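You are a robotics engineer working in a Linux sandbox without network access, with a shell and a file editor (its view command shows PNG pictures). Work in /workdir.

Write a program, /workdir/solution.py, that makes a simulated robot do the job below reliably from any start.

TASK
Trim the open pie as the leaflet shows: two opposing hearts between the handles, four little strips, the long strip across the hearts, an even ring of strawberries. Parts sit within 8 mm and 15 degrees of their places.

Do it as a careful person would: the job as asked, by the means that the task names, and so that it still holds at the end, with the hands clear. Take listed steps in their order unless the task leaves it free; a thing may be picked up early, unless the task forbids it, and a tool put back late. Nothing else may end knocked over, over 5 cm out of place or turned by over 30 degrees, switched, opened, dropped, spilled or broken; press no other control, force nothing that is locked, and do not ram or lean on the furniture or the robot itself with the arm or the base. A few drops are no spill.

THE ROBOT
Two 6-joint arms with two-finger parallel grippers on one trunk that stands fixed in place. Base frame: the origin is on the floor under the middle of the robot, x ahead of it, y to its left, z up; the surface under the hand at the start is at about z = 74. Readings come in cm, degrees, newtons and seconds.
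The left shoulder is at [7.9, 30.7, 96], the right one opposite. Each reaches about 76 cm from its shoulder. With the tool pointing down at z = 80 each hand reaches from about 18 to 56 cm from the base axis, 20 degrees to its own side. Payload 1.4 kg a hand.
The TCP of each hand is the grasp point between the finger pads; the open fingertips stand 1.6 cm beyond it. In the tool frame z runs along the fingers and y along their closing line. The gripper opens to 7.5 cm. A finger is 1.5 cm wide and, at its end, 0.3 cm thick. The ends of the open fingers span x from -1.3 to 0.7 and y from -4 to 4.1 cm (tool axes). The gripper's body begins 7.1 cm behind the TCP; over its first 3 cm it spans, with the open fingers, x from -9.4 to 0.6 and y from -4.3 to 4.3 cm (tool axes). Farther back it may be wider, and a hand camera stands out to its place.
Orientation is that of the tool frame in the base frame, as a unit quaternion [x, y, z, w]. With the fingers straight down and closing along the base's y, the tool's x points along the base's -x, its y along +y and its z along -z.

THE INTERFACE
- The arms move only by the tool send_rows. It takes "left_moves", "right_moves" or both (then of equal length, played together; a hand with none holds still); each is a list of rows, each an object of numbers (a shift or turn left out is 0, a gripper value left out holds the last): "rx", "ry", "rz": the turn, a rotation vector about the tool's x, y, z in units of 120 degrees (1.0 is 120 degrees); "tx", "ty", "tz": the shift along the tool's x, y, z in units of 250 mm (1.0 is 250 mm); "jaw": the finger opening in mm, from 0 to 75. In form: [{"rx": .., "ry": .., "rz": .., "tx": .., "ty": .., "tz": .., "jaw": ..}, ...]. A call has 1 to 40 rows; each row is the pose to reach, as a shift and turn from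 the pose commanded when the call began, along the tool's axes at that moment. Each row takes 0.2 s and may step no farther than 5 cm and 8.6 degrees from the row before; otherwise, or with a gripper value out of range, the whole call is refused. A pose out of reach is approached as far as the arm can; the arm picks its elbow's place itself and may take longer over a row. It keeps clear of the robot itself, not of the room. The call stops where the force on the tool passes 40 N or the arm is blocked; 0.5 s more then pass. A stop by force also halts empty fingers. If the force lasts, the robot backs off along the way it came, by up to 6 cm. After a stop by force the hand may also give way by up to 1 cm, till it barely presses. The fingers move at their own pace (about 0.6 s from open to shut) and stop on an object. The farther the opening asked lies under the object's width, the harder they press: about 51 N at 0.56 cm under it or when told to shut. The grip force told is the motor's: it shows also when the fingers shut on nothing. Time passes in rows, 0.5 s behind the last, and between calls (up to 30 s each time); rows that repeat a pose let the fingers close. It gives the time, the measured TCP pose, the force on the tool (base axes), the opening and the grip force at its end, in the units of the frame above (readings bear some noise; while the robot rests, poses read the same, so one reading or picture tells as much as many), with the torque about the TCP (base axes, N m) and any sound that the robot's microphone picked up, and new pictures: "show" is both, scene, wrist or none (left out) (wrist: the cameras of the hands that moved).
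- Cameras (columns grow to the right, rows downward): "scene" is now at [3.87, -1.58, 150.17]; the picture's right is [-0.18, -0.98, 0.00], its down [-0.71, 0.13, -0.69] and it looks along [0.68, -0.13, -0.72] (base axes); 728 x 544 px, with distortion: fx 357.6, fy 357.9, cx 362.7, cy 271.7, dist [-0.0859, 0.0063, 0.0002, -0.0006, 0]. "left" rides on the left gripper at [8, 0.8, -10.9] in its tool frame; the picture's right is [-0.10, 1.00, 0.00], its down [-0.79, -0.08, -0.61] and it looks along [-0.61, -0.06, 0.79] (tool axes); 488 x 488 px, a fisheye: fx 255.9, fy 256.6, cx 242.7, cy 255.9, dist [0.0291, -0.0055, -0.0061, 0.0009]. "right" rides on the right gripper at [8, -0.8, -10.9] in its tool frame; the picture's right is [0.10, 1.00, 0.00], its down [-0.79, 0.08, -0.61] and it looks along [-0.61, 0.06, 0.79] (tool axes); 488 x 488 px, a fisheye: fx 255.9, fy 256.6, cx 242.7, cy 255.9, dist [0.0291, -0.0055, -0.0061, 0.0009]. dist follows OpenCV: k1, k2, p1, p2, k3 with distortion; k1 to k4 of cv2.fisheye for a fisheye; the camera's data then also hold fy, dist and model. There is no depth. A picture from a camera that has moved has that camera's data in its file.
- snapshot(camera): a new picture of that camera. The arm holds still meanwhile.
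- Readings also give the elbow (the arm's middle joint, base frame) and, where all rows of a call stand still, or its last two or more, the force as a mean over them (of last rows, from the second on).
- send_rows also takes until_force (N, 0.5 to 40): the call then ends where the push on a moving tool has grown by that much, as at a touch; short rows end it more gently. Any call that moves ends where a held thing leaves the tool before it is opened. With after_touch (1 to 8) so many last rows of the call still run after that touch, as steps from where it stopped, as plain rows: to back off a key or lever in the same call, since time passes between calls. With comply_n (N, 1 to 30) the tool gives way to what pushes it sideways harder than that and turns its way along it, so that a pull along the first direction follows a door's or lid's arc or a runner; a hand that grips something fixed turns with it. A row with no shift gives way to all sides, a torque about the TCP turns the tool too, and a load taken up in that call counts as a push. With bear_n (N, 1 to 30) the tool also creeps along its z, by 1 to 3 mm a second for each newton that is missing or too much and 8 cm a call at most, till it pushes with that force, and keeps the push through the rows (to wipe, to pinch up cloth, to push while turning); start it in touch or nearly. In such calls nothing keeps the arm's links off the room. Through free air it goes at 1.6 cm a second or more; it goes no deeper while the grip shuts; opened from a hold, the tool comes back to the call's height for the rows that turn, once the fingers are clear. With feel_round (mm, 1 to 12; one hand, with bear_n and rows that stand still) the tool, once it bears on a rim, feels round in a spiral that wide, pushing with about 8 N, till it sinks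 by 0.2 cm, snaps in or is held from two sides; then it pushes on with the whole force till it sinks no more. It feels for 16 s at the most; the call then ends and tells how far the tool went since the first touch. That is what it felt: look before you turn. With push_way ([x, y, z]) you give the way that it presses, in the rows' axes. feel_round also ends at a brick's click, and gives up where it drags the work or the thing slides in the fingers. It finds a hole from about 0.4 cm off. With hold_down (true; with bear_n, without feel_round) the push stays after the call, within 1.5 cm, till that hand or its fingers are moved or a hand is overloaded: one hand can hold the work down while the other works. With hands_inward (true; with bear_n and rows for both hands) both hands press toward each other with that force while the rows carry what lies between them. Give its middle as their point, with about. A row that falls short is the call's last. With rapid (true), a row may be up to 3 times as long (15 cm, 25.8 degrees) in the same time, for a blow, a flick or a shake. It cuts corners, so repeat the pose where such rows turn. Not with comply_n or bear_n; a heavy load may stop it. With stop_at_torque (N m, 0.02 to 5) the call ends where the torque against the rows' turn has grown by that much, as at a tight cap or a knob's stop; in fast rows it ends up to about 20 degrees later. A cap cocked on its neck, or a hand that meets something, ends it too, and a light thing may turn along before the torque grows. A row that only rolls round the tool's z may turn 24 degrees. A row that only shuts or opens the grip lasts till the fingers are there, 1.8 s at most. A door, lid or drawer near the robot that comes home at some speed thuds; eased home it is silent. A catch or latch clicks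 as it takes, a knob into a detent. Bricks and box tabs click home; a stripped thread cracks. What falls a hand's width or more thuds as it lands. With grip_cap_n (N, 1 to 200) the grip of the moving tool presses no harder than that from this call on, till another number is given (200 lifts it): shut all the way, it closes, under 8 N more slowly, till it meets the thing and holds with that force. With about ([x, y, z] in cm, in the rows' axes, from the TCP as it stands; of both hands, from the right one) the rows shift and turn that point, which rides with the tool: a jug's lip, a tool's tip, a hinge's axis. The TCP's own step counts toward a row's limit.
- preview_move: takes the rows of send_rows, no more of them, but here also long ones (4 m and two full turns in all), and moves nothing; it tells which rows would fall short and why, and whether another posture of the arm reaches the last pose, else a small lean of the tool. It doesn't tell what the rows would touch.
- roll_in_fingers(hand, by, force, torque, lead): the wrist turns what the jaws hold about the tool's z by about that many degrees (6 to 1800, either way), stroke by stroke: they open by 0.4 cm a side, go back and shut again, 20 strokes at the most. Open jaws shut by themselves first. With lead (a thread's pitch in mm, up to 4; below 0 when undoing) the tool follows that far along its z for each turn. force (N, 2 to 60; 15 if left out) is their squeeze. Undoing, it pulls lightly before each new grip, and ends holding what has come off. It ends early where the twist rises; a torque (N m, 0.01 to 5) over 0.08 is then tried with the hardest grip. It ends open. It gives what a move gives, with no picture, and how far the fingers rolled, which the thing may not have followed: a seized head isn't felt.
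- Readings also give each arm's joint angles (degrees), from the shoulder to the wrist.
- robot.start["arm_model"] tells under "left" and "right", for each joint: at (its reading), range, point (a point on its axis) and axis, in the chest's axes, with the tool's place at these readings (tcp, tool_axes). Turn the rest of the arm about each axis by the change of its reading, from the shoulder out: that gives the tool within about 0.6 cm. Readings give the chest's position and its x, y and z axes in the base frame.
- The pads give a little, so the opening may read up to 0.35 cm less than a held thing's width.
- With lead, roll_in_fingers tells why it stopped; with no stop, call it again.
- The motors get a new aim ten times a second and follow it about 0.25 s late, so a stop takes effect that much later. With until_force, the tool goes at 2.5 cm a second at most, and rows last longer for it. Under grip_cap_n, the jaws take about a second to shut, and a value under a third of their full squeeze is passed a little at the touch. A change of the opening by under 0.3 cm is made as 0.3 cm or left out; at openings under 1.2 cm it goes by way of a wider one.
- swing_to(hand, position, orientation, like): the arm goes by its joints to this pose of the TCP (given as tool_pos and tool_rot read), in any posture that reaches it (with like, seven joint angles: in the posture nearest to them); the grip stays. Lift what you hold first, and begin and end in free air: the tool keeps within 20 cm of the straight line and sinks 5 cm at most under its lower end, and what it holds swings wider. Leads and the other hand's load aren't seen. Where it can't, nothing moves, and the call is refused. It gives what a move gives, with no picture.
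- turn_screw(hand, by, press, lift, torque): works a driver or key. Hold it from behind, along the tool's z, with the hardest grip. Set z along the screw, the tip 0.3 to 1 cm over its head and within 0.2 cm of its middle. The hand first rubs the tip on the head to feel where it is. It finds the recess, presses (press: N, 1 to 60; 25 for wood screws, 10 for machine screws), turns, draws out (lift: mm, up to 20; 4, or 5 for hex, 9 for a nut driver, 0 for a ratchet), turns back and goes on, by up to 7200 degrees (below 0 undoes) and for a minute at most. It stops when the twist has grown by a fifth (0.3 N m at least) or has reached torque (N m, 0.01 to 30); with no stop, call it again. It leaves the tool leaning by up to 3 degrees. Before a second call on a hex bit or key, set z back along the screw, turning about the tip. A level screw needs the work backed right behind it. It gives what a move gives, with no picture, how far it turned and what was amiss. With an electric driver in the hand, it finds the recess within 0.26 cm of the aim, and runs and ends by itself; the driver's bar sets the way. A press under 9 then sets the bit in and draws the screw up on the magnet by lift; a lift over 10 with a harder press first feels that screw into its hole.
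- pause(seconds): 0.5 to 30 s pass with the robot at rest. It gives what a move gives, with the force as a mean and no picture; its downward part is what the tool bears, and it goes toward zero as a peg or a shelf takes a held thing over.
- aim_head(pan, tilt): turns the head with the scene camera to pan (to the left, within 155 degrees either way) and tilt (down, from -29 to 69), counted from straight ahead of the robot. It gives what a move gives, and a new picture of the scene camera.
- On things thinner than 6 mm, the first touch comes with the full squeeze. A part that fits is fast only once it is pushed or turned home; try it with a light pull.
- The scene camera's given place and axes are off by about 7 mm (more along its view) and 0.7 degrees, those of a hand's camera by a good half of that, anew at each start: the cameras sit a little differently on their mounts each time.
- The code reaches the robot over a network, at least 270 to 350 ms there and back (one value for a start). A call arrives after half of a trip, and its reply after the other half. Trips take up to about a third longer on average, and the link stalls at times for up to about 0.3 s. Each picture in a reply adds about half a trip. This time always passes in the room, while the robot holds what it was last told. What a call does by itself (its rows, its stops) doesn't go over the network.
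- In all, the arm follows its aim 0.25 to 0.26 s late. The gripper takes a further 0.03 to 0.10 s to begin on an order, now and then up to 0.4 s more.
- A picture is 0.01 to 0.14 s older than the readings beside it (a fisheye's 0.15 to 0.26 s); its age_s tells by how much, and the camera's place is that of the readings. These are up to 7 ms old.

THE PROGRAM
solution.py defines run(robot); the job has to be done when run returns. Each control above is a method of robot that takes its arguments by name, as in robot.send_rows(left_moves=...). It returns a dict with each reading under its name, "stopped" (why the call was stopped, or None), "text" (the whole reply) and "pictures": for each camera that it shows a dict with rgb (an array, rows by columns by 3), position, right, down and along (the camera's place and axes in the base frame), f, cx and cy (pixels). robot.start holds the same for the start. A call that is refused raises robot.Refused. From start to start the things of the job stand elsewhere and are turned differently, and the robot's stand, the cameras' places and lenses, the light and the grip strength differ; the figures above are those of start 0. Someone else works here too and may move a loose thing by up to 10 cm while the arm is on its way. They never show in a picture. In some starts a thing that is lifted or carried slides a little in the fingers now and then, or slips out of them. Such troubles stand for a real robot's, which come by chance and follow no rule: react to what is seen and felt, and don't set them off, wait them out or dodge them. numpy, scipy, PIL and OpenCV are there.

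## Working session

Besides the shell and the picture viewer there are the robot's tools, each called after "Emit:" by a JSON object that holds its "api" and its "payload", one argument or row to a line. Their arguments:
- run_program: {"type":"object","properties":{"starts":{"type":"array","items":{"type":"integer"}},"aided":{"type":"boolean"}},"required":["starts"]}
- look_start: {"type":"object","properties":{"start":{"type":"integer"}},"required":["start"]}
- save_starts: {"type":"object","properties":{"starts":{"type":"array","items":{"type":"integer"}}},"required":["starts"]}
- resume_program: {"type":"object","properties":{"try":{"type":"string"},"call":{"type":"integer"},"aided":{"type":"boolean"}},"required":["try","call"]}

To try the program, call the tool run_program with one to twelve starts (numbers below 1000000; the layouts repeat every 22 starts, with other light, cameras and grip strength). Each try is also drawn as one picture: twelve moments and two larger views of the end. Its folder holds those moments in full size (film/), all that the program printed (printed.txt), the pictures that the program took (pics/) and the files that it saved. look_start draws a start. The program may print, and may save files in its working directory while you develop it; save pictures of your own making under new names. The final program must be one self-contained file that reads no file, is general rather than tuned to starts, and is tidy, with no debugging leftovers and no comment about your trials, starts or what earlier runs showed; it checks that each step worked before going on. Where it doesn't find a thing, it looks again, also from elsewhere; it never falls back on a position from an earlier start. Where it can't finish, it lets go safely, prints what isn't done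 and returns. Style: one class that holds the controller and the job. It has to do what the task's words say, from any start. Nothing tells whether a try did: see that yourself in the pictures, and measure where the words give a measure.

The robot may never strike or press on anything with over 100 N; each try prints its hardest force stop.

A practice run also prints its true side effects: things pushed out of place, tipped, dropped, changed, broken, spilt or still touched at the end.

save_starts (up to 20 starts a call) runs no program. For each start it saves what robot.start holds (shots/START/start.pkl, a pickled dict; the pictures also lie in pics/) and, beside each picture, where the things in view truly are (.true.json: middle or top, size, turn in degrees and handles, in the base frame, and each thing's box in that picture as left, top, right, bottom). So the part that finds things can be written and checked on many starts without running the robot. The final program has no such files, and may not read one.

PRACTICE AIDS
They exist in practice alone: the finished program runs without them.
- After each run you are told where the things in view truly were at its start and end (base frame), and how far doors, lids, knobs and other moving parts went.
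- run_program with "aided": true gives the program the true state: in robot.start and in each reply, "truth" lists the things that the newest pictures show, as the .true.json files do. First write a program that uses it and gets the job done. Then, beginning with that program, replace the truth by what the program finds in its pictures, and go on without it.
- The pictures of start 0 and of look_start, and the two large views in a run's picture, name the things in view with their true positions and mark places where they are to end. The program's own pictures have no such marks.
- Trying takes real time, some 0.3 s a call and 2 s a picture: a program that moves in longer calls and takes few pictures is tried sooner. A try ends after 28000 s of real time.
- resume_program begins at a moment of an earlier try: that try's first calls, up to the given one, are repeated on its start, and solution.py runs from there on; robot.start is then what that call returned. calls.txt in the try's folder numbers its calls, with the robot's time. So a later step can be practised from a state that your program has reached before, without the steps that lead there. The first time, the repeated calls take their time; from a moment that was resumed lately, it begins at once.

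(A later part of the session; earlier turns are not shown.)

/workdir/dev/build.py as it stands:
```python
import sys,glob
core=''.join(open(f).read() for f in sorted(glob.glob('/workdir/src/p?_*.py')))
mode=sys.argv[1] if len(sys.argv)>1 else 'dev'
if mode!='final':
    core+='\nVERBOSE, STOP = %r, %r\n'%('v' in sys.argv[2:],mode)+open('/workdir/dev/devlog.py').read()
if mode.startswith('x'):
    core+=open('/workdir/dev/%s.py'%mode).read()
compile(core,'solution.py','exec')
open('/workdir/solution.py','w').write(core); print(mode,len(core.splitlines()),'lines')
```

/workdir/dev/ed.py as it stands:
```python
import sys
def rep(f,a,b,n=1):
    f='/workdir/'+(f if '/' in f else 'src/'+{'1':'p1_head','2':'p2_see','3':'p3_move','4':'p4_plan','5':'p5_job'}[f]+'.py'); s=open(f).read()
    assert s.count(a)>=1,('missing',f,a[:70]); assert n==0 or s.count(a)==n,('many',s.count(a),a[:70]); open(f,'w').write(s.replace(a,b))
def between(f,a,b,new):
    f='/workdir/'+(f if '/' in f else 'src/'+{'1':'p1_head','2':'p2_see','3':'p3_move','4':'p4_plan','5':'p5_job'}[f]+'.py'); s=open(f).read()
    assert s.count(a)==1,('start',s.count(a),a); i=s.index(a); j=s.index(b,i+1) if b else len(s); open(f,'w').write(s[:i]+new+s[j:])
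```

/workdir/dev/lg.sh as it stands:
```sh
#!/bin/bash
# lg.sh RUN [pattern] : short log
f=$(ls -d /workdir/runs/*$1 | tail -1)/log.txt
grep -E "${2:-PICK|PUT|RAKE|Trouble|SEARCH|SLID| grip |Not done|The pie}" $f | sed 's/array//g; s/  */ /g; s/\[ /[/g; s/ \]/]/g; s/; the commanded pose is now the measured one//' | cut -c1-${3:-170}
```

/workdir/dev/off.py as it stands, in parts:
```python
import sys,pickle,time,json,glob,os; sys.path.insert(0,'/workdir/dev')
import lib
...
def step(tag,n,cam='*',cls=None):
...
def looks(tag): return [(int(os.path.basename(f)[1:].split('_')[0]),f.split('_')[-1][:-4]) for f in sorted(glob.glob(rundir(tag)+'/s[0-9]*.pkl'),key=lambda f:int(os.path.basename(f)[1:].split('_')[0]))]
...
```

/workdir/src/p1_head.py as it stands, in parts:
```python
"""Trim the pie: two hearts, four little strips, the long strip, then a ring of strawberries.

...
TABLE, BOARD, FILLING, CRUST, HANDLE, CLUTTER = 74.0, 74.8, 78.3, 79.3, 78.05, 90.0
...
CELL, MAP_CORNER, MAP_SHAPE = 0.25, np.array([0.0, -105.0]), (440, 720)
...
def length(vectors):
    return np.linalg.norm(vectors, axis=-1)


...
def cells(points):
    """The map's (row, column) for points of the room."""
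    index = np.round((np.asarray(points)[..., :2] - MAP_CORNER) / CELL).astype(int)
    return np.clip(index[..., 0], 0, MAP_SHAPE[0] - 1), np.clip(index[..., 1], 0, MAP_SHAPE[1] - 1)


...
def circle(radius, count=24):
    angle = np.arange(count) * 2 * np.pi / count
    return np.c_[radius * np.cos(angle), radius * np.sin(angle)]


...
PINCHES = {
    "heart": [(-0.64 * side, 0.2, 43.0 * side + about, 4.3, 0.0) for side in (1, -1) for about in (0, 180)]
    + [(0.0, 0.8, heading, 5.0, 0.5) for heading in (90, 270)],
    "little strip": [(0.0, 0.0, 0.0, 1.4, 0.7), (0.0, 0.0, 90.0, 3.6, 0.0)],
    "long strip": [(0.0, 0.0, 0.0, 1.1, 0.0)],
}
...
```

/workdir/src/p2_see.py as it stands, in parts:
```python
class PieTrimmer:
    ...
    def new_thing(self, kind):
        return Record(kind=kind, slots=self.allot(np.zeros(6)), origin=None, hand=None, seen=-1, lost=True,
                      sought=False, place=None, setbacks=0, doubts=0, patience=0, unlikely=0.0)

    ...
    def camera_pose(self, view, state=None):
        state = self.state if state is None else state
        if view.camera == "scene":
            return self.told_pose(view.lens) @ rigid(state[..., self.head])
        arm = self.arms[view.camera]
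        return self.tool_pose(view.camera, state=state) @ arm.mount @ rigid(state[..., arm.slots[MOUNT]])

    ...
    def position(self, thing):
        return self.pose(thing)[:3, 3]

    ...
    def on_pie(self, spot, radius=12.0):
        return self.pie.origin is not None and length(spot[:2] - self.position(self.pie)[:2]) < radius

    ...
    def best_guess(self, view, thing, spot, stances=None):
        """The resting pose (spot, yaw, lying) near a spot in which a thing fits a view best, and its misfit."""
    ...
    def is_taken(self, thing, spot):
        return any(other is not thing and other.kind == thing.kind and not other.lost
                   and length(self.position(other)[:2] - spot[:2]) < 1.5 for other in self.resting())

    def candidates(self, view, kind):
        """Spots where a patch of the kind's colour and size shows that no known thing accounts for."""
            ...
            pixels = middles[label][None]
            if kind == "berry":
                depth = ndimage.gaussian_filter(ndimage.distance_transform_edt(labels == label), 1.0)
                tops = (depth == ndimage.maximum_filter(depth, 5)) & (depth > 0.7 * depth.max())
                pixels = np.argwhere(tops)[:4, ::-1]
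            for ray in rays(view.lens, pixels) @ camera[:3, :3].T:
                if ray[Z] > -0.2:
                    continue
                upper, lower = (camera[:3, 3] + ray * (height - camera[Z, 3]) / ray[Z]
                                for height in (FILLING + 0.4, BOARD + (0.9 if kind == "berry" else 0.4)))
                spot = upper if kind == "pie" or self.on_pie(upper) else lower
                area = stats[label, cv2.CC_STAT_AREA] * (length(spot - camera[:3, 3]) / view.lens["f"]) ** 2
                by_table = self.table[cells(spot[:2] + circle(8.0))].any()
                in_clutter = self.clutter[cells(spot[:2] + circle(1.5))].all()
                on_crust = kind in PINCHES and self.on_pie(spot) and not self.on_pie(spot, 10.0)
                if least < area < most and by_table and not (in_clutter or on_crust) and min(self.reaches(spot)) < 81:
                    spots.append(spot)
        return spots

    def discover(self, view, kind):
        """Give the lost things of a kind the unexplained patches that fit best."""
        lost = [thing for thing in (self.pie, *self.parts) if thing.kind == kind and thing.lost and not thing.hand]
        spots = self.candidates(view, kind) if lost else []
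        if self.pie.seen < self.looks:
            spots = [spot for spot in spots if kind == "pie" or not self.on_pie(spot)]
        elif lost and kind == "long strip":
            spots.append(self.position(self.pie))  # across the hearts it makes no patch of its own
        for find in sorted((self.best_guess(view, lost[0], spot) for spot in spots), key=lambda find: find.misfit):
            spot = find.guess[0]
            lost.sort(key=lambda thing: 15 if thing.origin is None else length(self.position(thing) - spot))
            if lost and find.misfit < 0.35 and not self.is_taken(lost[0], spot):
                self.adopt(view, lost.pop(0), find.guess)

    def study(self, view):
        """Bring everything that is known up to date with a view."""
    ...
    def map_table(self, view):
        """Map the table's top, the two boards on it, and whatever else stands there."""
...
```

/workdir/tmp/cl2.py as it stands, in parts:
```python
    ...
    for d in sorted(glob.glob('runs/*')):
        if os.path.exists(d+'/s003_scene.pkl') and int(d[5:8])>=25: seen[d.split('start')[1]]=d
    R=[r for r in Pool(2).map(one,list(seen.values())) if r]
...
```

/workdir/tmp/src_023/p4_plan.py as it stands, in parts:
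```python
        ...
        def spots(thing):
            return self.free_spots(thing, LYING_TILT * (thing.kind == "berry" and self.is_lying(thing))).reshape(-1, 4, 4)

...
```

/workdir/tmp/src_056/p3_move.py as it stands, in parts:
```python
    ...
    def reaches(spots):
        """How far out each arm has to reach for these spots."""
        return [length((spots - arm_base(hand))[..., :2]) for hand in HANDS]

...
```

View /workdir/tmp/o.png

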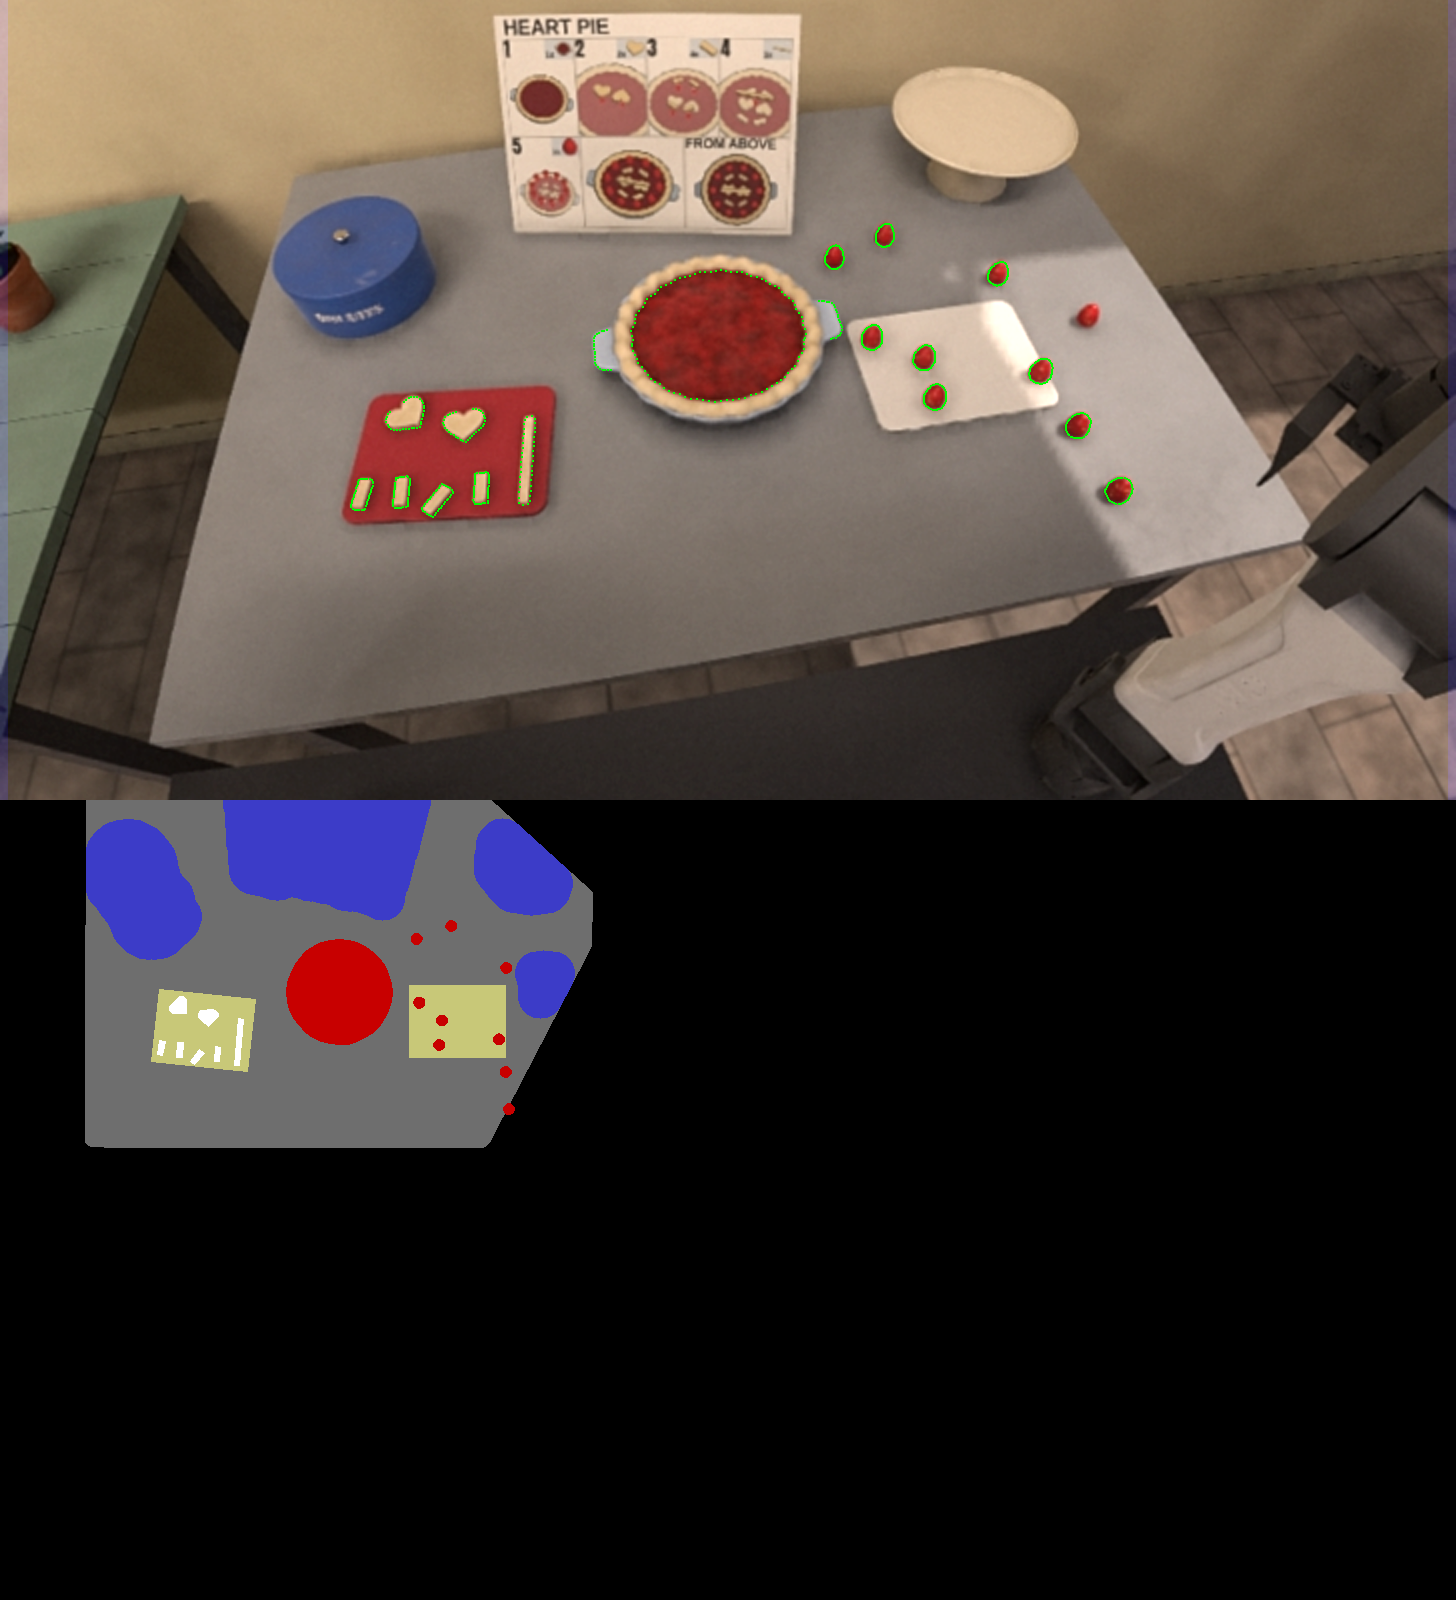

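```bash
cd /workdir && cat > tmp/clut.py <<'E'
import sys; sys.path.insert(0,'/workdir/dev')
from off import *
import glob,os
part=int(sys.argv[1])
tags=[os.path.basename(d) for d in sorted(glob.glob('runs/0[3-6]*_start*')) if glob.glob(d+'/s003_scene.pkl')]
seen=set(); T=[]
for t in tags[::-1]:
    s=t.split('start')[1]
    if s not in seen: seen.add(s); T.append(t)
for t in T[part::2]:
    try:
        c,v=step(t,3); c.map_table(v); c.study(v)
    except Exception as e:
        print(t,'ERR',repr(e)[:80]); continue
    n=sum(not p.lost for p in c.parts if p.kind=='berry')
    cl,tb=c.clutter.copy(),c.table.copy()
    c.clutter[:]=False; c.table[:]=True
    out=[]
    for kind in ('berry','heart','little strip','long strip'):
        th=[p for p in c.parts if p.kind==kind][-1]
        if kind!='berry' and th.origin is None: pass
        spare=c.new_thing(kind)
        for s in c.candidates(v,kind):
            g=c.best_guess(v,spare,s)
            if g.misfit<0.6: out.append('%s(%.0f,%.0f) %.2f%s%s'%(kind[:2],s[0],s[1],g.misfit,' C'*int(cl[cells(s[:2]+circle(1.5))].all()),' offT'*int(not tb[cells(s[:2]+circle(8.0))].any())))
    near=[ '(%.0f,%.0f)'%tuple(c.position(p)[:2]) for p in c.parts if not p.lost and cl[cells(c.position(p)[:2]+circle(3.0))].any()]
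    print(t,'berries',n,'lost',sum(p.lost for p in c.parts),'|',*out,'| near clutter',*near,flush=True)
E
(OMP_NUM_THREADS=1 python tmp/clut.py 0 > tmp/c0.txt 2>&1 &) ; OMP_NUM_THREADS=1 timeout 560 python tmp/clut.py 1 > tmp/c1.txt 2>&1; sleep 5; cat tmp/c0.txt tmp/c1.txt | grep -v 'berries 10 lost 0 | | near clutter$'; cat tmp/c0.txt tmp/c1.txt | wc -l
```

```text
060_start410 berries 10 lost 0 | lo(55,62) 0.56 | near clutter
060_start404 berries 10 lost 0 | be(85,-21) 0.56 C be(84,-20) 0.54 C be(84,-16) 0.38 C he(87,-32) 0.32 C li(87,-32) 0.21 C li(84,-48) 0.28 C li(39,-99) 0.50 li(50,42) 0.56 offT li(46,40) 0.59 offT li(20,45) 0.58 offT lo(87,-32) 0.55 C | near clutter
060_start402 berries 10 lost 0 | be(84,19) 0.59 C | near clutter
060_start400 berries 10 lost 0 | lo(25,52) 0.59 | near clutter
049_start165 berries 10 lost 0 | li(45,61) 0.47 li(46,66) 0.59 li(38,61) 0.56 li(29,61) 0.55 lo(45,61) 0.48 lo(38,61) 0.47 | near clutter
049_start154 berries 10 lost 0 | be(83,-6) 0.39 C lo(37,52) 0.55 lo(34,53) 0.56 lo(28,52) 0.51 | near clutter
049_start150 berries 10 lost 0 | be(84,15) 0.54 C | near clutter
048_start137 berries 10 lost 0 | be(80,-5) 0.60 C be(79,-4) 0.44 C be(79,-0) 0.53 C be(78,-1) 0.41 C he(84,-16) 0.37 C li(85,-32) 0.32 C li(33,-87) 0.48 lo(84,-16) 0.56 C | near clutter
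048_start121 berries 10 lost 0 | li(25,53) 0.53 | near clutter
048_start119 berries 10 lost 0 | be(65,28) 0.15 | near clutter
048_start115 berries 10 lost 0 | be(82,-6) 0.58 C be(80,-5) 0.53 C be(80,-1) 0.60 C he(85,-17) 0.30 C li(86,-33) 0.30 C lo(86,-33) 0.57 C lo(85,-17) 0.53 C | near clutter
048_start113 berries 10 lost 0 | be(42,22) 0.34 | near clutter
047_start105 berries 10 lost 0 | li(37,61) 0.60 li(33,60) 0.50 li(29,60) 0.18 | near clutter
047_start103 berries 10 lost 0 | lo(50,62) 0.55 | near clutter
047_start101 berries 10 lost 0 | li(31,66) 0.57 lo(35,66) 0.54 | near clutter
046_start8 berries 10 lost 0 | be(86,-21) 0.55 C be(84,-20) 0.38 C be(85,-16) 0.40 C li(85,-49) 0.28 C | near clutter
046_start53 berries 10 lost 7 | li(61,26) 0.53 | near clutter
046_start46 berries 10 lost 0 | be(86,18) 0.59 C be(85,23) 0.47 C be(84,22) 0.37 C | near clutter
043_start65 berries 10 lost 0 | | near clutter (74,-29)
043_start52 berries 10 lost 0 | be(86,-21) 0.59 C be(85,-20) 0.51 C be(86,-15) 0.55 C be(84,-16) 0.40 C | near clutter
043_start49 berries 10 lost 0 | be(81,-6) 0.57 C be(78,-2) 0.44 C he(85,-17) 0.34 C li(85,-33) 0.28 C li(85,-17) 0.19 C lo(85,-17) 0.54 C | near clutter
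042_start62 berries 10 lost 0 | be(84,16) 0.44 C be(83,15) 0.46 C be(84,12) 0.49 C | near clutter
042_start59 berries 10 lost 0 | be(84,10) 0.40 C li(41,77) 0.53 offT | near clutter
041_start9 berries 10 lost 0 | be(65,28) 0.16 lo(41,52) 0.57 lo(31,53) 0.56 | near clutter
041_start6 berries 10 lost 0 | be(85,19) 0.53 C be(84,18) 0.34 C li(55,59) 0.56 li(54,62) 0.57 lo(54,62) 0.53 | near clutter
041_start3 berries 10 lost 0 | be(42,21) 0.34 lo(56,59) 0.56 | near clutter
041_start2 berries 10 lost 0 | be(86,21) 0.36 C | near clutter
041_start1 berries 10 lost 0 | li(24,68) 0.53 offT | near clutter
040_start0 berries 10 lost 0 | he(82,-31) 0.53 C | near clutter
038_start4 berries 10 lost 0 | lo(42,55) 0.57 | near clutter
038_start18 berries 10 lost 0 | be(83,12) 0.51 C be(84,16) 0.57 C be(83,15) 0.44 C | near clutter
060_start409 berries 10 lost 0 | li(48,64) 0.26 li(26,58) 0.44 lo(26,55) 0.51 | near clutter
060_start407 berries 10 lost 0 | lo(30,61) 0.52 | near clutter
060_start405 berries 10 lost 0 | be(65,29) 0.12 | near clutter
060_start403 berries 9 lost 1 | be(58,-61) 0.02 C lo(33,-101) 0.59 offT | near clutter
060_start401 berries 10 lost 0 | be(80,-6) 0.57 C be(79,-6) 0.57 C be(79,-2) 0.50 C he(84,-18) 0.36 C li(84,-33) 0.27 C lo(84,-18) 0.54 C | near clutter
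049_start155 berries 10 lost 0 | li(51,52) 0.57 | near clutter
049_start153 berries 10 lost 0 | li(54,62) 0.55 li(49,67) 0.58 | near clutter
049_start151 berries 10 lost 0 | he(34,-94) 0.60 offT he(32,61) 0.58 he(27,60) 0.59 li(41,-102) 0.58 offT li(44,-74) 0.57 li(36,-100) 0.49 offT li(43,59) 0.53 li(34,70) 0.56 offT li(32,61) 0.59 lo(34,-94) 0.59 offT lo(32,61) 0.52 lo(27,60) 0.47 | near clutter
049_start146 berries 10 lost 0 | li(25,61) 0.52 lo(46,60) 0.56 | near clutter
048_start127 berries 10 lost 0 | lo(49,63) 0.56 | near clutter
048_start118 berries 10 lost 0 | be(85,-20) 0.50 C he(85,-48) 0.20 C li(85,-48) 0.25 C lo(85,-48) 0.58 C lo(23,43) 0.57 offT | near clutter
048_start116 berries 10 lost 0 | be(85,19) 0.55 C be(84,18) 0.45 C | near clutter
048_start112 berries 10 lost 0 | be(84,20) 0.39 C | near clutter
047_start110 berries 10 lost 0 | be(58,29) 0.24 | near clutter
047_start106 berries 10 lost 0 | li(50,65) 0.55 li(27,65) 0.42 | near clutter
047_start104 berries 10 lost 0 | li(38,-102) 0.48 offT li(35,-92) 0.45 offT li(33,51) 0.59 lo(43,52) 0.54 | near clutter
046_start64 berries 10 lost 1 | li(44,7) 0.31 | near clutter
046_start5 berries 10 lost 0 | be(79,-6) 0.58 C be(78,-5) 0.54 C be(78,-1) 0.56 C be(77,-2) 0.37 C li(84,-32) 0.30 C li(83,-17) 0.22 C lo(83,-17) 0.56 C | near clutter
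043_start50 berries 10 lost 0 | be(85,16) 0.54 C be(84,20) 0.52 C be(82,19) 0.44 C | near clutter
043_start47 berries 10 lost 0 | be(43,21) 0.35 | near clutter
042_start70 berries 10 lost 0 | he(51,52) 0.57 li(26,53) 0.55 lo(51,52) 0.59 | near clutter
041_start38 berries 10 lost 0 | li(39,-93) 0.57 offT li(50,50) 0.43 li(26,52) 0.56 lo(50,50) 0.50 lo(50,53) 0.51 | near clutter
041_start27 berries 10 lost 0 | he(84,-18) 0.28 C li(85,-34) 0.27 C li(25,-87) 0.51 lo(85,-34) 0.58 C lo(84,-18) 0.53 C | near clutter
038_start17 berries 10 lost 0 | lo(18,56) 0.57 | near clutter
95
```

```bash
cd /workdir && cat > tmp/clut2.py <<'E'
import sys; sys.path.insert(0,'/workdir/dev')
from off import *
import glob,os
part=int(sys.argv[1])
tags=[os.path.basename(d) for d in sorted(glob.glob('runs/060_start*')+glob.glob('runs/049_start*')+glob.glob('runs/048_start*'))]
rng=np.random.default_rng(part)
t0=time.time()
for t in tags[::-1][part::2]:
    L=[l for l in looks(t) if l[1]!='scene']
    L=L[:10]+[L[i] for i in sorted(rng.choice(np.arange(10,len(L)),14,replace=False))]
    for n,cam in L:
        if time.time()-t0>540: sys.exit()
        c,v=step(t,n,cam); c.study(v)
        cl,tb=c.clutter.copy(),c.table.copy()
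        c.clutter[:]=False; c.table[:]=True
        spare=c.new_thing('berry'); out=[]; eye=c.camera_pose(v)[:3,3]
        for s in c.candidates(v,'berry'):
            g=c.best_guess(v,spare,s)
            hit=eye+(s-eye)*(BOARD-eye[2])/(s[2]-eye[2])
            d=CELL*ndimage.distance_transform_edt(c.red_board==0)[cells(hit)]
            if g.misfit<0.35: out.append('(%.0f,%.0f) %.2f%s%s%s'%(s[0],s[1],g.misfit,' C'*int(cl[cells(s[:2]+circle(1.5))].all()),' offT'*int(not tb[cells(s[:2]+circle(8.0))].any()),' red%.1f'%d if d<5 else ''))
        if out: print(t,n,cam,'lostb',sum(p.lost for p in c.parts if p.kind=='berry'),*out,flush=True)
    print('done',t,flush=True)
E
(OMP_NUM_THREADS=1 python tmp/clut2.py 0 > tmp/c0.txt 2>&1 &) ; OMP_NUM_THREADS=1 timeout 570 python tmp/clut2.py 1 > tmp/c1.txt 2>&1; sleep 3; cat tmp/c0.txt tmp/c1.txt | grep -v '^done' | cut -c1-170; cat tmp/c0.txt tmp/c1.txt | grep -c done
```

```text
060_start410 14 right lostb 0 (50,18) 0.32 red0.0
060_start408 14 right lostb 0 (50,13) 0.33 red0.0
060_start404 168 right lostb 0 (82,-28) 0.26 C (81,-28) 0.26 C (82,-28) 0.29 C (82,-28) 0.26 C (84,-13) 0.32 C
060_start404 192 right lostb 0 (38,-16) 0.26 red0.0
060_start400 17 right lostb 0 (48,8) 0.22 red0.0 (48,9) 0.23 red0.0
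049_start152 10 left lostb 0 (85,-36) 0.33 C
049_start152 36 right lostb 0 (52,4) 0.23 red0.0
049_start152 143 left lostb 0 (51,5) 0.30 red0.0 (52,6) 0.31 red0.0
049_start150 5 left lostb 0 (64,18) 0.21 red0.0
049_start150 15 right lostb 0 (49,20) 0.29 red0.0
049_start150 16 right lostb 0 (51,16) 0.16 red1.0 (50,17) 0.14 red0.0
049_start145 22 left lostb 0 (48,19) 0.32 red0.0 (50,19) 0.35 red0.0
048_start137 6 left lostb 0 (81,-3) 0.31 C
048_start137 222 right lostb 0 (79,-30) 0.27 C (80,-31) 0.23 C (81,-32) 0.23 C
048_start115 7 left lostb 0 (81,-6) 0.34 C
048_start115 51 left lostb 0 (38,15) 0.26 red0.0
048_start115 326 right lostb 0 (49,-12) 0.20 red0.0
048_start115 356 right lostb 0 (82,-31) 0.26 C (81,-30) 0.23 C
048_start113 241 right lostb 0 (56,16) 0.21 red0.0
060_start403 5 left lostb 1 (58,-58) 0.11 C
060_start403 14 right lostb 1 (58,-60) 0.03 C
060_start403 15 right lostb 1 (58,-61) 0.02 C
060_start403 205 left lostb 1 (58,-60) 0.03 C
060_start401 6 left lostb 0 (80,-4) 0.31 C
060_start401 7 left lostb 0 (80,-7) 0.34 C
060_start401 16 right lostb 0 (81,-1) 0.33 C
060_start401 111 right lostb 0 (80,-31) 0.17 C
060_start401 200 right lostb 0 (83,-10) 0.34 C
049_start144 14 right lostb 0 (51,13) 0.24 red0.0
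048_start114 17 right lostb 0 (49,7) 0.32 red0.5 (48,8) 0.28 red0.5
048_start114 267 right lostb 0 (50,9) 0.19 red0.0
048_start112 133 left lostb 0 (38,26) 0.33 red0.0 (40,26) 0.34 red0.0
048_start112 260 right lostb 0 (56,36) 0.34 red0.0
36
```

```bash
cd /workdir && python - <<'E'
import sys; sys.path.insert(0,'dev')
from ed import *
rep('2','''                upper, lower = (camera[:3, 3] + ray * (height - camera[Z, 3]) / ray[Z]
                                for height in (FILLING + 0.4, BOARD + (0.9 if kind == "berry" else 0.4)))
                spot = upper if kind == "pie" or self.on_pie(upper) else lower
                area = stats[label, cv2.CC_STAT_AREA] * (length(spot - camera[:3, 3]) / view.lens["f"]) ** 2
                by_table = self.table[cells(spot[:2] + circle(8.0))].any()
                in_clutter = self.clutter[cells(spot[:2] + circle(1.5))].all()
                on_crust = kind in PINCHES and self.on_pie(spot) and not self.on_pie(spot, 10.0)
                if least < area < most and by_table and not (in_clutter or on_crust) and min(self.reaches(spot)) < 81:
                    spots.append(spot)
        return spots
''','''                upper, lower, behind = (camera[:3, 3] + ray * (height - camera[Z, 3]) / ray[Z]
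                                        for height in (FILLING + 0.4, BOARD + (0.9 if kind == "berry" else 0.4), BOARD))
                spot = upper if kind == "pie" or self.on_pie(upper) else lower
                area = stats[label, cv2.CC_STAT_AREA] * (length(spot - camera[:3, 3]) / view.lens["f"]) ** 2
                is_crust = kind in PINCHES and self.on_pie(spot) and not self.on_pie(spot, 10.0)
                is_board = kind == "berry" and spot is lower and self.red_board[cells(behind[:2] + circle(1.5))].any()
                if least < area < most and not (is_crust or is_board) and min(self.reaches(spot)) < 81:
                    spots.append(spot)
        return spots

    def is_open_table(self, spot):
        """Whether the map has bare table here. It takes a patch of sunlight for clutter, or for the table's end."""
        by_table = self.table[cells(spot[:2] + circle(8.0))].any()
        return by_table and not self.clutter[cells(spot[:2] + circle(1.5))].all()
''')
rep('2','''            if lost and find.misfit < 0.35 and not self.is_taken(lost[0], spot):
''','''            if lost and find.misfit < (0.35 if self.is_open_table(spot) else 0.1) and not self.is_taken(lost[0], spot):
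''')
E
python dev/build.py dev; awk 'length>120{print FILENAME": "FNR}' src/*.py
cat > tmp/t403.py <<'E'
import sys; sys.path.insert(0,'/workdir/dev')
from off import *
c,v=step('060_start403',3); c.map_table(v); t0=time.process_time(); c.study(v); print(time.process_time()-t0)
print([ (p.kind, c.position(p).round(1)) for p in c.parts if p.kind=='berry' and not p.lost], sum(p.lost for p in c.parts))
E
python tmp/t403.py; bash dev/lg.sh 060_start401 | grep -n -B12 -A6 "not where" | cut -c1-220 | head -80
```

```text
dev 1924 lines
1.6088117339999997
[('berry', array([ 54.7, -35.6,  76.5])), ('berry', array([ 48.6, -34.9,  76.5])), ('berry', array([ 41.7, -51.3,  75.7])), ('berry', array([ 75.3, -29.3,  75.7])), ('berry', array([ 68. , -51.7,  75.7])), ('berry', array([ 59.2, -29.9,  76.5])), ('berry', array([ 58.1, -61.1,  75.7])), ('berry', array([ 78.5, -38. ,  75.7])), ('berry', array([ 32.5, -52.1,  75.7])), ('berry', array([ 49.9, -49.7,  76.5]))] 0
12- 93 282.8 PUT little_strip5 seen [60.59 -27. 78.7] yaw -62 off [0.06 -0.16 0.] miss 4 0.18 0 
13- 93 282.8 PICK little_strip3 right cost 2.3 at [38.14 3.34 75.19] to [60.46 -32.33 78.7] tilt 30/30 slant 0.00 w 3.60 jaw 4.3 q [42. 42. 87. 29. -14. -31.]
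14-105 305.4 grip True w3.60 377/1 348/12 (348/1) 429/0 369/0 341/17 (341/15)
15-111 323.2 PUT little_strip3 seen [60.38 -32.38 78.72] yaw -120 off [-0.08 -0.05 0.02] miss 2 0.11 0 
16-111 323.2 PICK little_strip4 right cost 0.9 at [38.99 8. 75.19] to [50.81 -26.66 78.7] tilt 14/14 slant -0.00 w 3.60 jaw 4.3 q [49. 61. 46. 64. -6. -36.]
17-119 341.4 grip True w3.60 382/7 354/7 (354/8)
18-126 361.1 PUT little_strip4 seen [50.82 -26.62 78.71] yaw -121 off [0.01 0.04 0.01] miss 5 0.06 1 
19-126 361.1 PICK little_strip2 right cost 1.6 at [39.87 12.64 75.17] to [50.74 -32.17 78.7] tilt 24/26 slant 0.00 w 3.60 jaw 4.3 q [50. 62. 47. 53. -8. -25.]
20-135 381.3 grip True w3.60 374/1 346/4 (346/9)
21-143 401.9 PUT little_strip2 seen [50.71 -32.04 78.72] yaw -61 off [-0.03 0.14 0.02] miss 3 0.15 1 
22-143 401.9 PICK long_strip6 right cost 4.3 at [38.74 -8.55 75.22] to [55.67 -29.5 79.5] tilt 6/6 slant -0.01 w 1.10 jaw 1.8 q [30. 44. 80. 55. 7. 42.]
23-155 423.7 grip True w1.10 135/0 107/7 (107/10) 177/1 125/2 99/34 (99/40)
24:Trouble: the pie is not where it was
25-162 446.6 PUT long_strip6 seen [34.33 -22.99 74.39] yaw 16 off [-0.17 0.01 -0.01] 
26-162 446.6 PICK long_strip6 right cost 5.7 at [34.33 -22.99 74.39] to [55.69 -29.51 79.5] tilt 9/10 slant -0.00 w 1.10 jaw 1.8 q [13. 28. 112. 34. 2. -5.]
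27-170 461.1 grip True w1.10 138/1 109/9 (109/7)
28:Trouble: the pie is not where it was
29-177 482.7 PUT long_strip6 seen [34.44 -22.89 74.39] yaw 16 off [-0.06 0.11 -0.01] 
30-177 482.7 PICK long_strip6 right cost 6.6 at [34.44 -22.89 74.39] to [55.69 -29.5 79.5] tilt 5/6 slant -0.00 w 1.10 jaw 1.8 q [13. 31. 106. 40. 2. -4.]
31-183 494.1 grip True w1.10 130/1 101/24 (101/20)
32-189 512.0 PUT long_strip6 seen [55.65 -29.65 79.49] yaw -91 off [-0.05 -0.15 -0.01] miss 6 0.16 0 
33-189 512.0 PICK berry7 right cost 2.7 at [37.15 -38.43 75.67] to [64.29 -26.86 80.] tilt 33/34 slant 0.01 w 2.79 jaw 3.5 q [-23. 26. 120. 16. -24. -49.]
34:Trouble: a berry is not where it was
35-191 521.2 PICK berry13 right cost 2.7 at [55.32 -60.51 76.5] to [64.29 -26.87 80.] tilt 34/34 slant -0.01 w 2.79 jaw 3.5 q [-30. 65. 45. 39. 2. -2.]
36-197 535.7 grip True w2.79 291/6 265/23 (265/24)
37-204 554.6 PUT berry13 seen [64.06 -26.93 79.98] yaw 14 off [-0.23 -0.05 -0.02] miss 15 0.26 0 
38-204 554.6 PICK berry12 right cost 3.5 at [41.91 -65.1 76.43] to [64.22 -32.42 80.] tilt 33/34 slant -0.01 w 2.79 jaw 3.5 q [-42. 48. 77. 24. 4. 1.]
39-210 570.3 grip True w2.79 296/1 268/15 (268/13)
40-216 587.3 PUT berry12 seen [64.23 -32.41 80.01] yaw 14 off [0.01 0.02 0.01] miss 14 0.03 0 
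```

```bash
cd /workdir && grep -c "pie is not where" runs/04[1-9]*/printed.txt runs/05[016]*/printed.txt runs/060*/printed.txt | grep -v ":0"; cat dev/lg.sh; grep -n -A22 "PICK long_strip6 right cost 6.6" runs/060_start401/log.txt | cut -c1-200; ls tmp/*.py dev/*.py | tr '\n' ' '
```

```text
runs/060_start401/printed.txt:2
#!/bin/bash
# lg.sh RUN [pattern] : short log
f=$(ls -d /workdir/runs/*$1 | tail -1)/log.txt
grep -E "${2:-PICK|PUT|RAKE|Trouble|SEARCH|SLID| grip |Not done|The pie}" $f | sed 's/array//g; s/  */ /g; s/\[ /[/g; s/ \]/]/g; s/; the commanded pose is now the measured one//' | cut -c1-${3:-170}
146:177 482.7 PICK long_strip6 right cost 6.6 at [ 34.44 -22.89  74.39]  to [ 55.69 -29.5   79.5 ] tilt 5/6 slant -0.00 w 1.10 jaw 1.8 q [ 13.  31. 106.  40.   2.  -4.]
147-178 485.2    look right pick 0.1s cam [ 0.02 -0.01  0.02 -0.04  0.06  0.07] seen 4 pie
148-179 488.0    look right pick 0.1s cam [-0.02  0.04  0.03 -0.14  0.01 -0.11] seen 4 pie
149-180 490.1      settled [-0.02  0.05  0.  ]
150-183 494.1      grip True w1.10 130/1 101/24 (101/20)
151-184 496.7    look right pick 0.1s cam [ 0.02 -0.04 -0.03  0.14  0.07  0.04] seen 5 pie held True [-0.07  0.01 -0.06  0.4  -0.46 -0.26]
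152-185 502.7    look right put 0.1s cam [-0.13 -0.13  0.06 -0.07 -0.41 -0.31] seen 11 pie held True [-0.03  0.02 -0.02  0.21  0.56 -0.05]
153-186 505.7    look right put 0.1s cam [ 0.03  0.06  0.06 -0.17  0.02  0.12] seen 8 pie held False [0. 0. 0. 0. 0. 0.]
154-187 507.8      settled [-0.   -0.09  0.06]
155-187 507.8      letgo 1.01 1.6
156-189 512.0    look right put 0.1s cam [-0.04 -0.01  0.04  0.06 -0.07 -0.11] seen 11 pie
157-189 512.0 PUT long_strip6 seen [ 55.65 -29.65  79.49] yaw -91  off [-0.05 -0.15 -0.01] miss 6 0.16 0 
158-189 512.0 PICK berry7 right cost 2.7 at [ 37.15 -38.43  75.67]  to [ 64.29 -26.86  80.  ] tilt 33/34 slant 0.01 w 2.79 jaw 3.5 q [-23.  26. 120.  16. -24. -49.]
159-191 521.2    look right pick 0.2s cam [-0.06  0.11  0.02 -0.19 -0.18 -0.22] seen 6 pie
160-Trouble: a berry is not where it was
161-191 521.2 PICK berry13 right cost 2.7 at [ 55.32 -60.51  76.5 ]  to [ 64.29 -26.87  80.  ] tilt 34/34 slant -0.01 w 2.79 jaw 3.5 q [-30.  65.  45.  39.   2.  -2.]
162-192 526.8    look right pick 0.0s cam [ 0.06 -0.2  -0.01  0.35  0.17 -0.08] seen 5 
163-193 529.4    look right pick 0.0s cam [ 0.03  0.04  0.01 -0.02 -0.01 -0.04] seen 5 
164-194 531.7      settled [-0.11 -0.05  0.03]
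165-197 535.7      grip True w2.79 291/6 265/23 (265/24)
166-198 538.5    look right pick 0.0s cam [-0.01 -0.07 -0.03  0.17 -0.02  0.03] seen 5  held True [0.02 0.01 0.09 0.02 0.17 0.07]
167-199 543.2    look right put 0.1s cam [ 0.03 -0.06 -0.01  0.11 -0.07  0.06] seen 6 pie held True [ 0.04  0.01  0.08  0.01 -0.2  -0.04]
168-200 545.9    look right put 0.1s cam [-0.08  0.09  0.05 -0.27 -0.02 -0.15] seen 5 pie held True [-0.19  0.03  0.51  0.54  3.5  -0.39]
dev/a1.py dev/a10.py dev/a2.py dev/a3.py dev/a4.py dev/a5.py dev/a6.py dev/a7.py dev/a8.py dev/a9.py dev/air.py dev/air2.py dev/b1.py dev/b2.py dev/b3.py dev/b4.py dev/base.py dev/build.py dev/c1.py dev/c2.py dev/cl.py dev/d1.py dev/d2.py dev/d3.py dev/d4.py dev/d5.py dev/d6.py dev/devlog.py dev/e1.py dev/e2.py dev/e3.py dev/e4.py dev/e5.py dev/e6.py dev/e7.py dev/e8.py dev/e9.py dev/ed.py dev/ev.py dev/exp1.py dev/f1.py dev/f2.py dev/far.py dev/fit.py dev/fr.py dev/g1.py dev/g2.py dev/g3.py dev/g4.py dev/g5.py dev/g6.py dev/g7.py dev/g8.py dev/gf.py dev/lib.py dev/m1.py dev/m2.py dev/m3.py dev/off.py dev/plot.py dev/pm.py dev/pm2.py dev/pm3.py dev/replay.py dev/rp.py dev/show.py dev/t1.py dev/t2.py dev/t3.py dev/t4.py dev/tm.py dev/xair3.py dev/xair4.py dev/xbody.py dev/xdepth.py dev/xesc.py dev/xfar.py dev/xgrip.py dev/xhold.py dev/xrake.py dev/xtopple.py dev/xv2.py dev/xv9.py dev/xvar.py tmp/a.py tmp/bias.py tmp/chk050.py tmp/chk051.py tmp/cl1.py tmp/cl2.py tmp/clut.py tmp/clut2.py tmp/d65.py tmp/d65b.py tmp/e.py tmp/e1.py tmp/e2.py tmp/e3.py tmp/e4.py tmp/el.py tmp/final_051.py tmp/final_056.py tmp/gr.py tmp/hk.py tmp/ly1.py tmp/ly2.py tmp/mont.py tmp/nr.py tmp/putseen.py tmp/r219.py tmp/r219b.py tmp/r219c.py tmp/r219d.py tmp/r219e.py tmp/r53.py tmp/sol_029.py tmp/stretch.py tmp/t403.py tmp/unseen.py tmp/v401.py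 tmp/v403.py tmp/v53.py tmp/wide.py 
```

```bash
cd /workdir && cat tmp/v401.py; sed -n 120,220p dev/devlog.py
```

```text
import sys; sys.path.insert(0,'/workdir/dev')
from off import *
ims=[]
for tag,n in (('060_start401',157),('060_start401',172),('060_start403',27),('060_start403',426),('060_start403',428),('060_start403',436)):
    try: c,v=step(tag,n)
    except Exception as e: print(tag,n,e); continue
    if v.camera!='scene' and tag.endswith('401'):
        c2,v2=step(tag,n); c2.hide_hand(v2); f=c2.fit(v2,c2.pie); print(tag,n,'pie shown %.2f misfit %.2f surprise %.1f'%(f.shown,f.misfit,f.surprise),c2.joints(v.camera).round())
    c.study(v); print(tag,n,c.position(c.parts[16]).round(1) if c.parts[16].origin is not None else None)
    im=np.ascontiguousarray(overlay(c,v,1)); cv2.putText(im,'%s %d'%(tag[-3:],n),(5,25),0,.8,(255,255,0),2); ims.append(im)
cv2.imwrite('tmp/o.png',np.clip(grid(ims,3),0,255).astype(np.uint8)[...,::-1])
        self.say('SLIDE', d, self.position(self.pie), self.yaw(self.pie))
        self.stage = 'slide'
        super().slide_pie(d)
        self.stage = ''
        self.say('SLID', self.position(self.pie), self.yaw(self.pie), self.pie.lost, self.truth_of(self.pie))

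    def survey(self, *a):
        view = super().survey(*a)
        self.say('SURVEYED', *((self.position(self.pie), '%.1f' % self.yaw(self.pie), self.pie.lost, self.truth_of(self.pie)) if self.pie.origin is not None else ()))
        return view

    def send(self, paths, **o):
        super().send(paths, **o)
        if o.get('pushes'):
            self.say('      loaded', *[(self.tool_pose(h)[:3, 3], (self.arms[h].command - self.joints(h)).round(1), o['pushes'][h].round(1)) for h in paths])

    def search(self):
        self.say('SEARCH', *[self.name(t) for t in self.missing()])
        self.searches = getattr(self, 'searches', 0) + 1
        if self.searches > SEARCHES:
            raise TimeoutError('dev search limit')
        super().search()

    def world(self):
        for t in (self.pie, *self.parts):
            self.say('  ', self.name(t), 'LOST' * t.lost, *((self.position(t), 'yaw %.0f' % self.yaw(t), 'lying' * int(self.is_lying(t)), t.place, '%.2f %.0f' % self.miss(t, t.place) if t.place is not None else '') if t.origin is not None else ()))

    def get_bearings(self, *a):
        super().get_bearings(*a)
        self.world()
        self.dump('world.pkl')
        if STOP == 'bearings':
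            raise Trouble('stop')

    def move_pie(self, wanted):
        self.say('MOVE PIE', wanted.__name__)
        if wanted.__name__ == 'way_home':
            self.world()
                self.end_check('before')
        super().move_pie(wanted)
        self.say('MOVED PIE', self.position(self.pie), 'home', self.home)
        if STOP == 'fetch' and wanted.__name__ == 'way_home':
            raise Trouble('stop')

    def trim(self):
        if STOP != 'fetch':
            super().trim()

    def end_check(self, tag=''):
        if not self.robot.start.get('truth') or STOP == 'fetch':
            return
        self.park()
        T = self.robot.aim_head(pan=-12.0, tilt=58.0)['truth']
        T = [t for t in T if t['centre'][2] > 78]
        pie = dict(centre=np.mean([t['centre'] for t in T], 0), yaw=self.yaw(self.pie))
        for _ in range(5):
            frame = inverse(shift(pie['centre']) @ turn(Z, pie['yaw']))
            out, twist, offs = [], [], []
            for kind, u, v, yaw in DESIGN:
                t = min((t for t in T if NAME.get(t['name']) == kind), key=lambda t: length((frame @ np.r_[t['centre'], 1])[:2] - [u, v]))
                p = (frame @ np.r_[t['centre'], 1])[:2]
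                out.append((length(p - [u, v]), abs(wrap(t['yaw'] - pie['yaw'] - yaw, SYMMETRY[kind])) * (kind != 'berry'), t['tilt']))
                offs.append(p - [u, v])
                twist += [wrap(bearing(p) - bearing(np.array([u, v])))] * (kind == 'berry')
            pie['yaw'] += np.median(twist)
            good = [k for k in range(17) if out[k][0] < 2]
            pie['centre'] = np.array(pie['centre'], float)
            pie['centre'][:2] += inverse(frame)[:2, :2] @ np.mean([offs[k] for k in good], 0)
        out = np.array(out)
        print('TRUE count', len(T))
        out[7 + np.argmax(out[7:, 0]), 0] *= len(T) > 16
        print('TRUE fit', pie['centre'][:2], '%.1f' % pie['yaw'])
        self.say('ERRS', *['%.1f/%d/%d' % tuple(o) for o in out])
        print('TRUE max %.2f cm %.0f deg tilt %.0f' % tuple(out.max(0)), tag, 'pie', self.position(self.pie)[:2], 'home', self.home)

    def run(self):
        t0 = time.time()
        try:
            super().run()
        except Exception:
            print(traceback.format_exc())
        self.world()
        try:
            self.end_check()
        except Exception:
            print(traceback.format_exc())
        self.dump('end.pkl')
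        pickle.dump(self.calls, open('calls.pkl', 'wb'))
        print('TRUE? own max miss %.2f' % max(min(self.miss(p, i)[0] for i, d in enumerate(DESIGN) if d[0] == p.kind) for p in self.parts if p.origin is not None), 'pie', self.position(self.pie)[:2], '%.1f' % self.yaw(self.pie), 'home', self.home)
        print('real %.0f s, cpu %.0f s' % (time.time() - t0, time.process_time()))


def run(robot):
    import contextlib, sys
    with open('log.txt', 'w') as f, contextlib.redirect_stdout(f):
        Dev(robot).run()
    L = open('log.txt').read().splitlines()
    print('\n'.join(x[:110] for x in L if x.startswith(('Trouble', 'Not done', 'The pie', 'real', 'Traceback', 'TRUE')))[-900:])
```

Emit:
{"api": "save_starts", "payload": {
  "starts": [2000,2001,2002,2003,2004,2005,2006,2007,2008,2009,2010,2011,2012,2013,2014,2015,2016,2017,2018,2019]
}}

```text
shots/2000: start.pkl, pics/000_scene.true.json, pics/000_right.true.json, pics/000_left.true.json
shots/2001: start.pkl, pics/000_scene.true.json, pics/000_right.true.json, pics/000_left.true.json
shots/2002: start.pkl, pics/000_scene.true.json, pics/000_right.true.json, pics/000_left.true.json
shots/2003: start.pkl, pics/000_scene.true.json, pics/000_right.true.json, pics/000_left.true.json
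shots/2004: start.pkl, pics/000_scene.true.json, pics/000_right.true.json, pics/000_left.true.json
shots/2005: start.pkl, pics/000_scene.true.json, pics/000_right.true.json, pics/000_left.true.json
shots/2006: start.pkl, pics/000_scene.true.json, pics/000_right.true.json, pics/000_left.true.json
shots/2007: start.pkl, pics/000_scene.true.json, pics/000_right.true.json, pics/000_left.true.json
shots/2008: start.pkl, pics/000_scene.true.json, pics/000_right.true.json, pics/000_left.true.json
shots/2009: start.pkl, pics/000_scene.true.json, pics/000_right.true.json, pics/000_left.true.json
shots/2010: start.pkl, pics/000_scene.true.json, pics/000_right.true.json, pics/000_left.true.json
shots/2011: start.pkl, pics/000_scene.true.json, pics/000_right.true.json, pics/000_left.true.json
shots/2012: start.pkl, pics/000_scene.true.json, pics/000_right.true.json, pics/000_left.true.json
shots/2013: start.pkl, pics/000_scene.true.json, pics/000_right.true.json, pics/000_left.true.json
shots/2014: start.pkl, pics/000_scene.true.json, pics/000_right.true.json, pics/000_left.true.json
shots/2015: start.pkl, pics/000_scene.true.json, pics/000_right.true.json, pics/000_left.true.json
shots/2016: start.pkl, pics/000_scene.true.json, pics/000_right.true.json, pics/000_left.true.json
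shots/2017: start.pkl, pics/000_scene.true.json, pics/000_right.true.json, pics/000_left.true.json
shots/2018: start.pkl, pics/000_scene.true.json, pics/000_right.true.json, pics/000_left.true.json
shots/2019: start.pkl, pics/000_scene.true.json, pics/000_right.true.json, pics/000_left.true.json
```

```bash
cd /workdir && ls shots | wc -l; ls shots | tr '\n' ' '; cat dev/lib.py | head -60
```

```text
61
0 1 10 11 12 13 14 15 16 17 18 19 2 20 2000 2001 2002 2003 2004 2005 2006 2007 2008 2009 2010 2011 2012 2013 2014 2015 2016 2017 2018 2019 21 219 22 23 24 25 26 27 28 29 3 30 31 32 33 34 35 36 37 38 39 4 5 6 7 8 9 import numpy as np, cv2, pickle, json
from scipy.spatial.transform import Rotation as Rot
def load(s): return pickle.load(open(f'/workdir/shots/{s}/start.pkl','rb'))
def truth(s):
    T={}
    for c in ['scene','left','right']:
        for t in json.load(open(f'/workdir/shots/{s}/pics/000_{c}.true.json'))['things']:
            T[(t['name'],tuple(t['centre']))]=t
    return list(T.values())
def camR(p): 
    R=np.array([p['right'],p['down'],p['along']],float).T
    u,_,v=np.linalg.svd(R); return u@v
def K(p): return np.array([[p['f'],0,p['cx']],[0,p['fy'],p['cy']],[0,0,1.]])
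def rays_c(p,uv):
    uv=np.asarray(uv,float).reshape(-1,2)
    if p['model']=='fisheye':
        x=(uv[:,0]-p['cx'])/p['f']; y=(uv[:,1]-p['cy'])/p['fy']
        r=np.hypot(x,y)+1e-12; k=p['dist']; t=r.copy()
        for _ in range(8):
            t2=t*t; t=r/(1+t2*(k[0]+t2*(k[1]+t2*(k[2]+t2*k[3]))))
        return np.c_[np.sin(t)*x/r,np.sin(t)*y/r,np.cos(t)]
    n=cv2.undistortPoints(uv.reshape(-1,1,2),K(p),np.asarray(p['dist'],float)).reshape(-1,2)
    d=np.c_[n,np.ones(len(n))]; return d/np.linalg.norm(d,axis=1,keepdims=True)
def proj_c(p,X):
    X=np.asarray(X,float).reshape(-1,3)
    if p['model']=='fisheye':
        r=np.hypot(X[:,0],X[:,1])+1e-12; t=np.arctan2(r,X[:,2]); k=p['dist']; t2=t*t
        td=t*(1+t2*(k[0]+t2*(k[1]+t2*(k[2]+t2*k[3]))))
        return np.c_[p['cx']+p['f']*td*X[:,0]/r,p['cy']+p['fy']*td*X[:,1]/r]
    x=X[:,0]/X[:,2]; y=X[:,1]/X[:,2]; k1,k2,p1,p2,k3=p['dist']; r2=x*x+y*y
    g=1+r2*(k1+r2*(k2+r2*k3))
    return np.c_[p['cx']+p['f']*(x*g+2*p1*x*y+p2*(r2+2*x*x)),p['cy']+p['fy']*(y*g+p1*(r2+2*y*y)+2*p2*x*y)]
def proj(p,X): return proj_c(p,(np.asarray(X,float).reshape(-1,3)-p['position'])@camR(p))
def onplane(p,uv,z):
    d=rays_c(p,uv)@camR(p).T; o=np.asarray(p['position'],float)
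    return o+d*((z-o[2])/d[:,2])[:,None]
class Arm:
    def __init__(s,st,hand):
        m=st['arm_model'][hand]; idx=[0,1,3,4,5,6]
        s.at=np.array(m['at'])[idx]; s.rng=np.array(m['range'])[idx]
        s.pt=np.array(m['point'])[idx]+[0,0,96]; s.ax=np.array(m['axis'])[idx]; s.ax/=np.linalg.norm(s.ax,axis=1,keepdims=True)
        s.tcp=np.array(m['tcp'])+[0,0,96]; s.R0=np.array(m['tool_axes']).T
    def fk(s,q,full=False):
        R=np.eye(3); t=np.zeros(3); P=[];A=[]
        for i in range(6):
            P.append(R@s.pt[i]+t);A.append(R@s.ax[i])
            Ri=cv2.Rodrigues(s.ax[i]*np.radians(q[i]-s.at[i]))[0]
            t=t+R@(s.pt[i]-Ri@s.pt[i]); R=R@Ri
        if full: return R@s.tcp+t,R@s.R0,np.array(P),np.array(A)
        return R@s.tcp+t,R@s.R0
    def ik(s,p,R,q0=None,n=60):
        q=np.array(s.at if q0 is None else q0,float)
        for _ in range(n):
            x,Rq,P,A=s.fk(q,True)
            e=np.r_[p-x,15*cv2.Rodrigues(R@Rq.T)[0].ravel()]
            if np.linalg.norm(e)<0.01: break
            J=np.vstack([np.cross(A,x-P).T,15*A.T])
            dq=np.degrees(np.linalg.solve(J.T@J+0.3*np.eye(6),J.T@e))
            dq*=min(1,20/np.abs(dq).max())
            q=np.clip(q+dq,s.rng[:,0],s.rng[:,1])
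```

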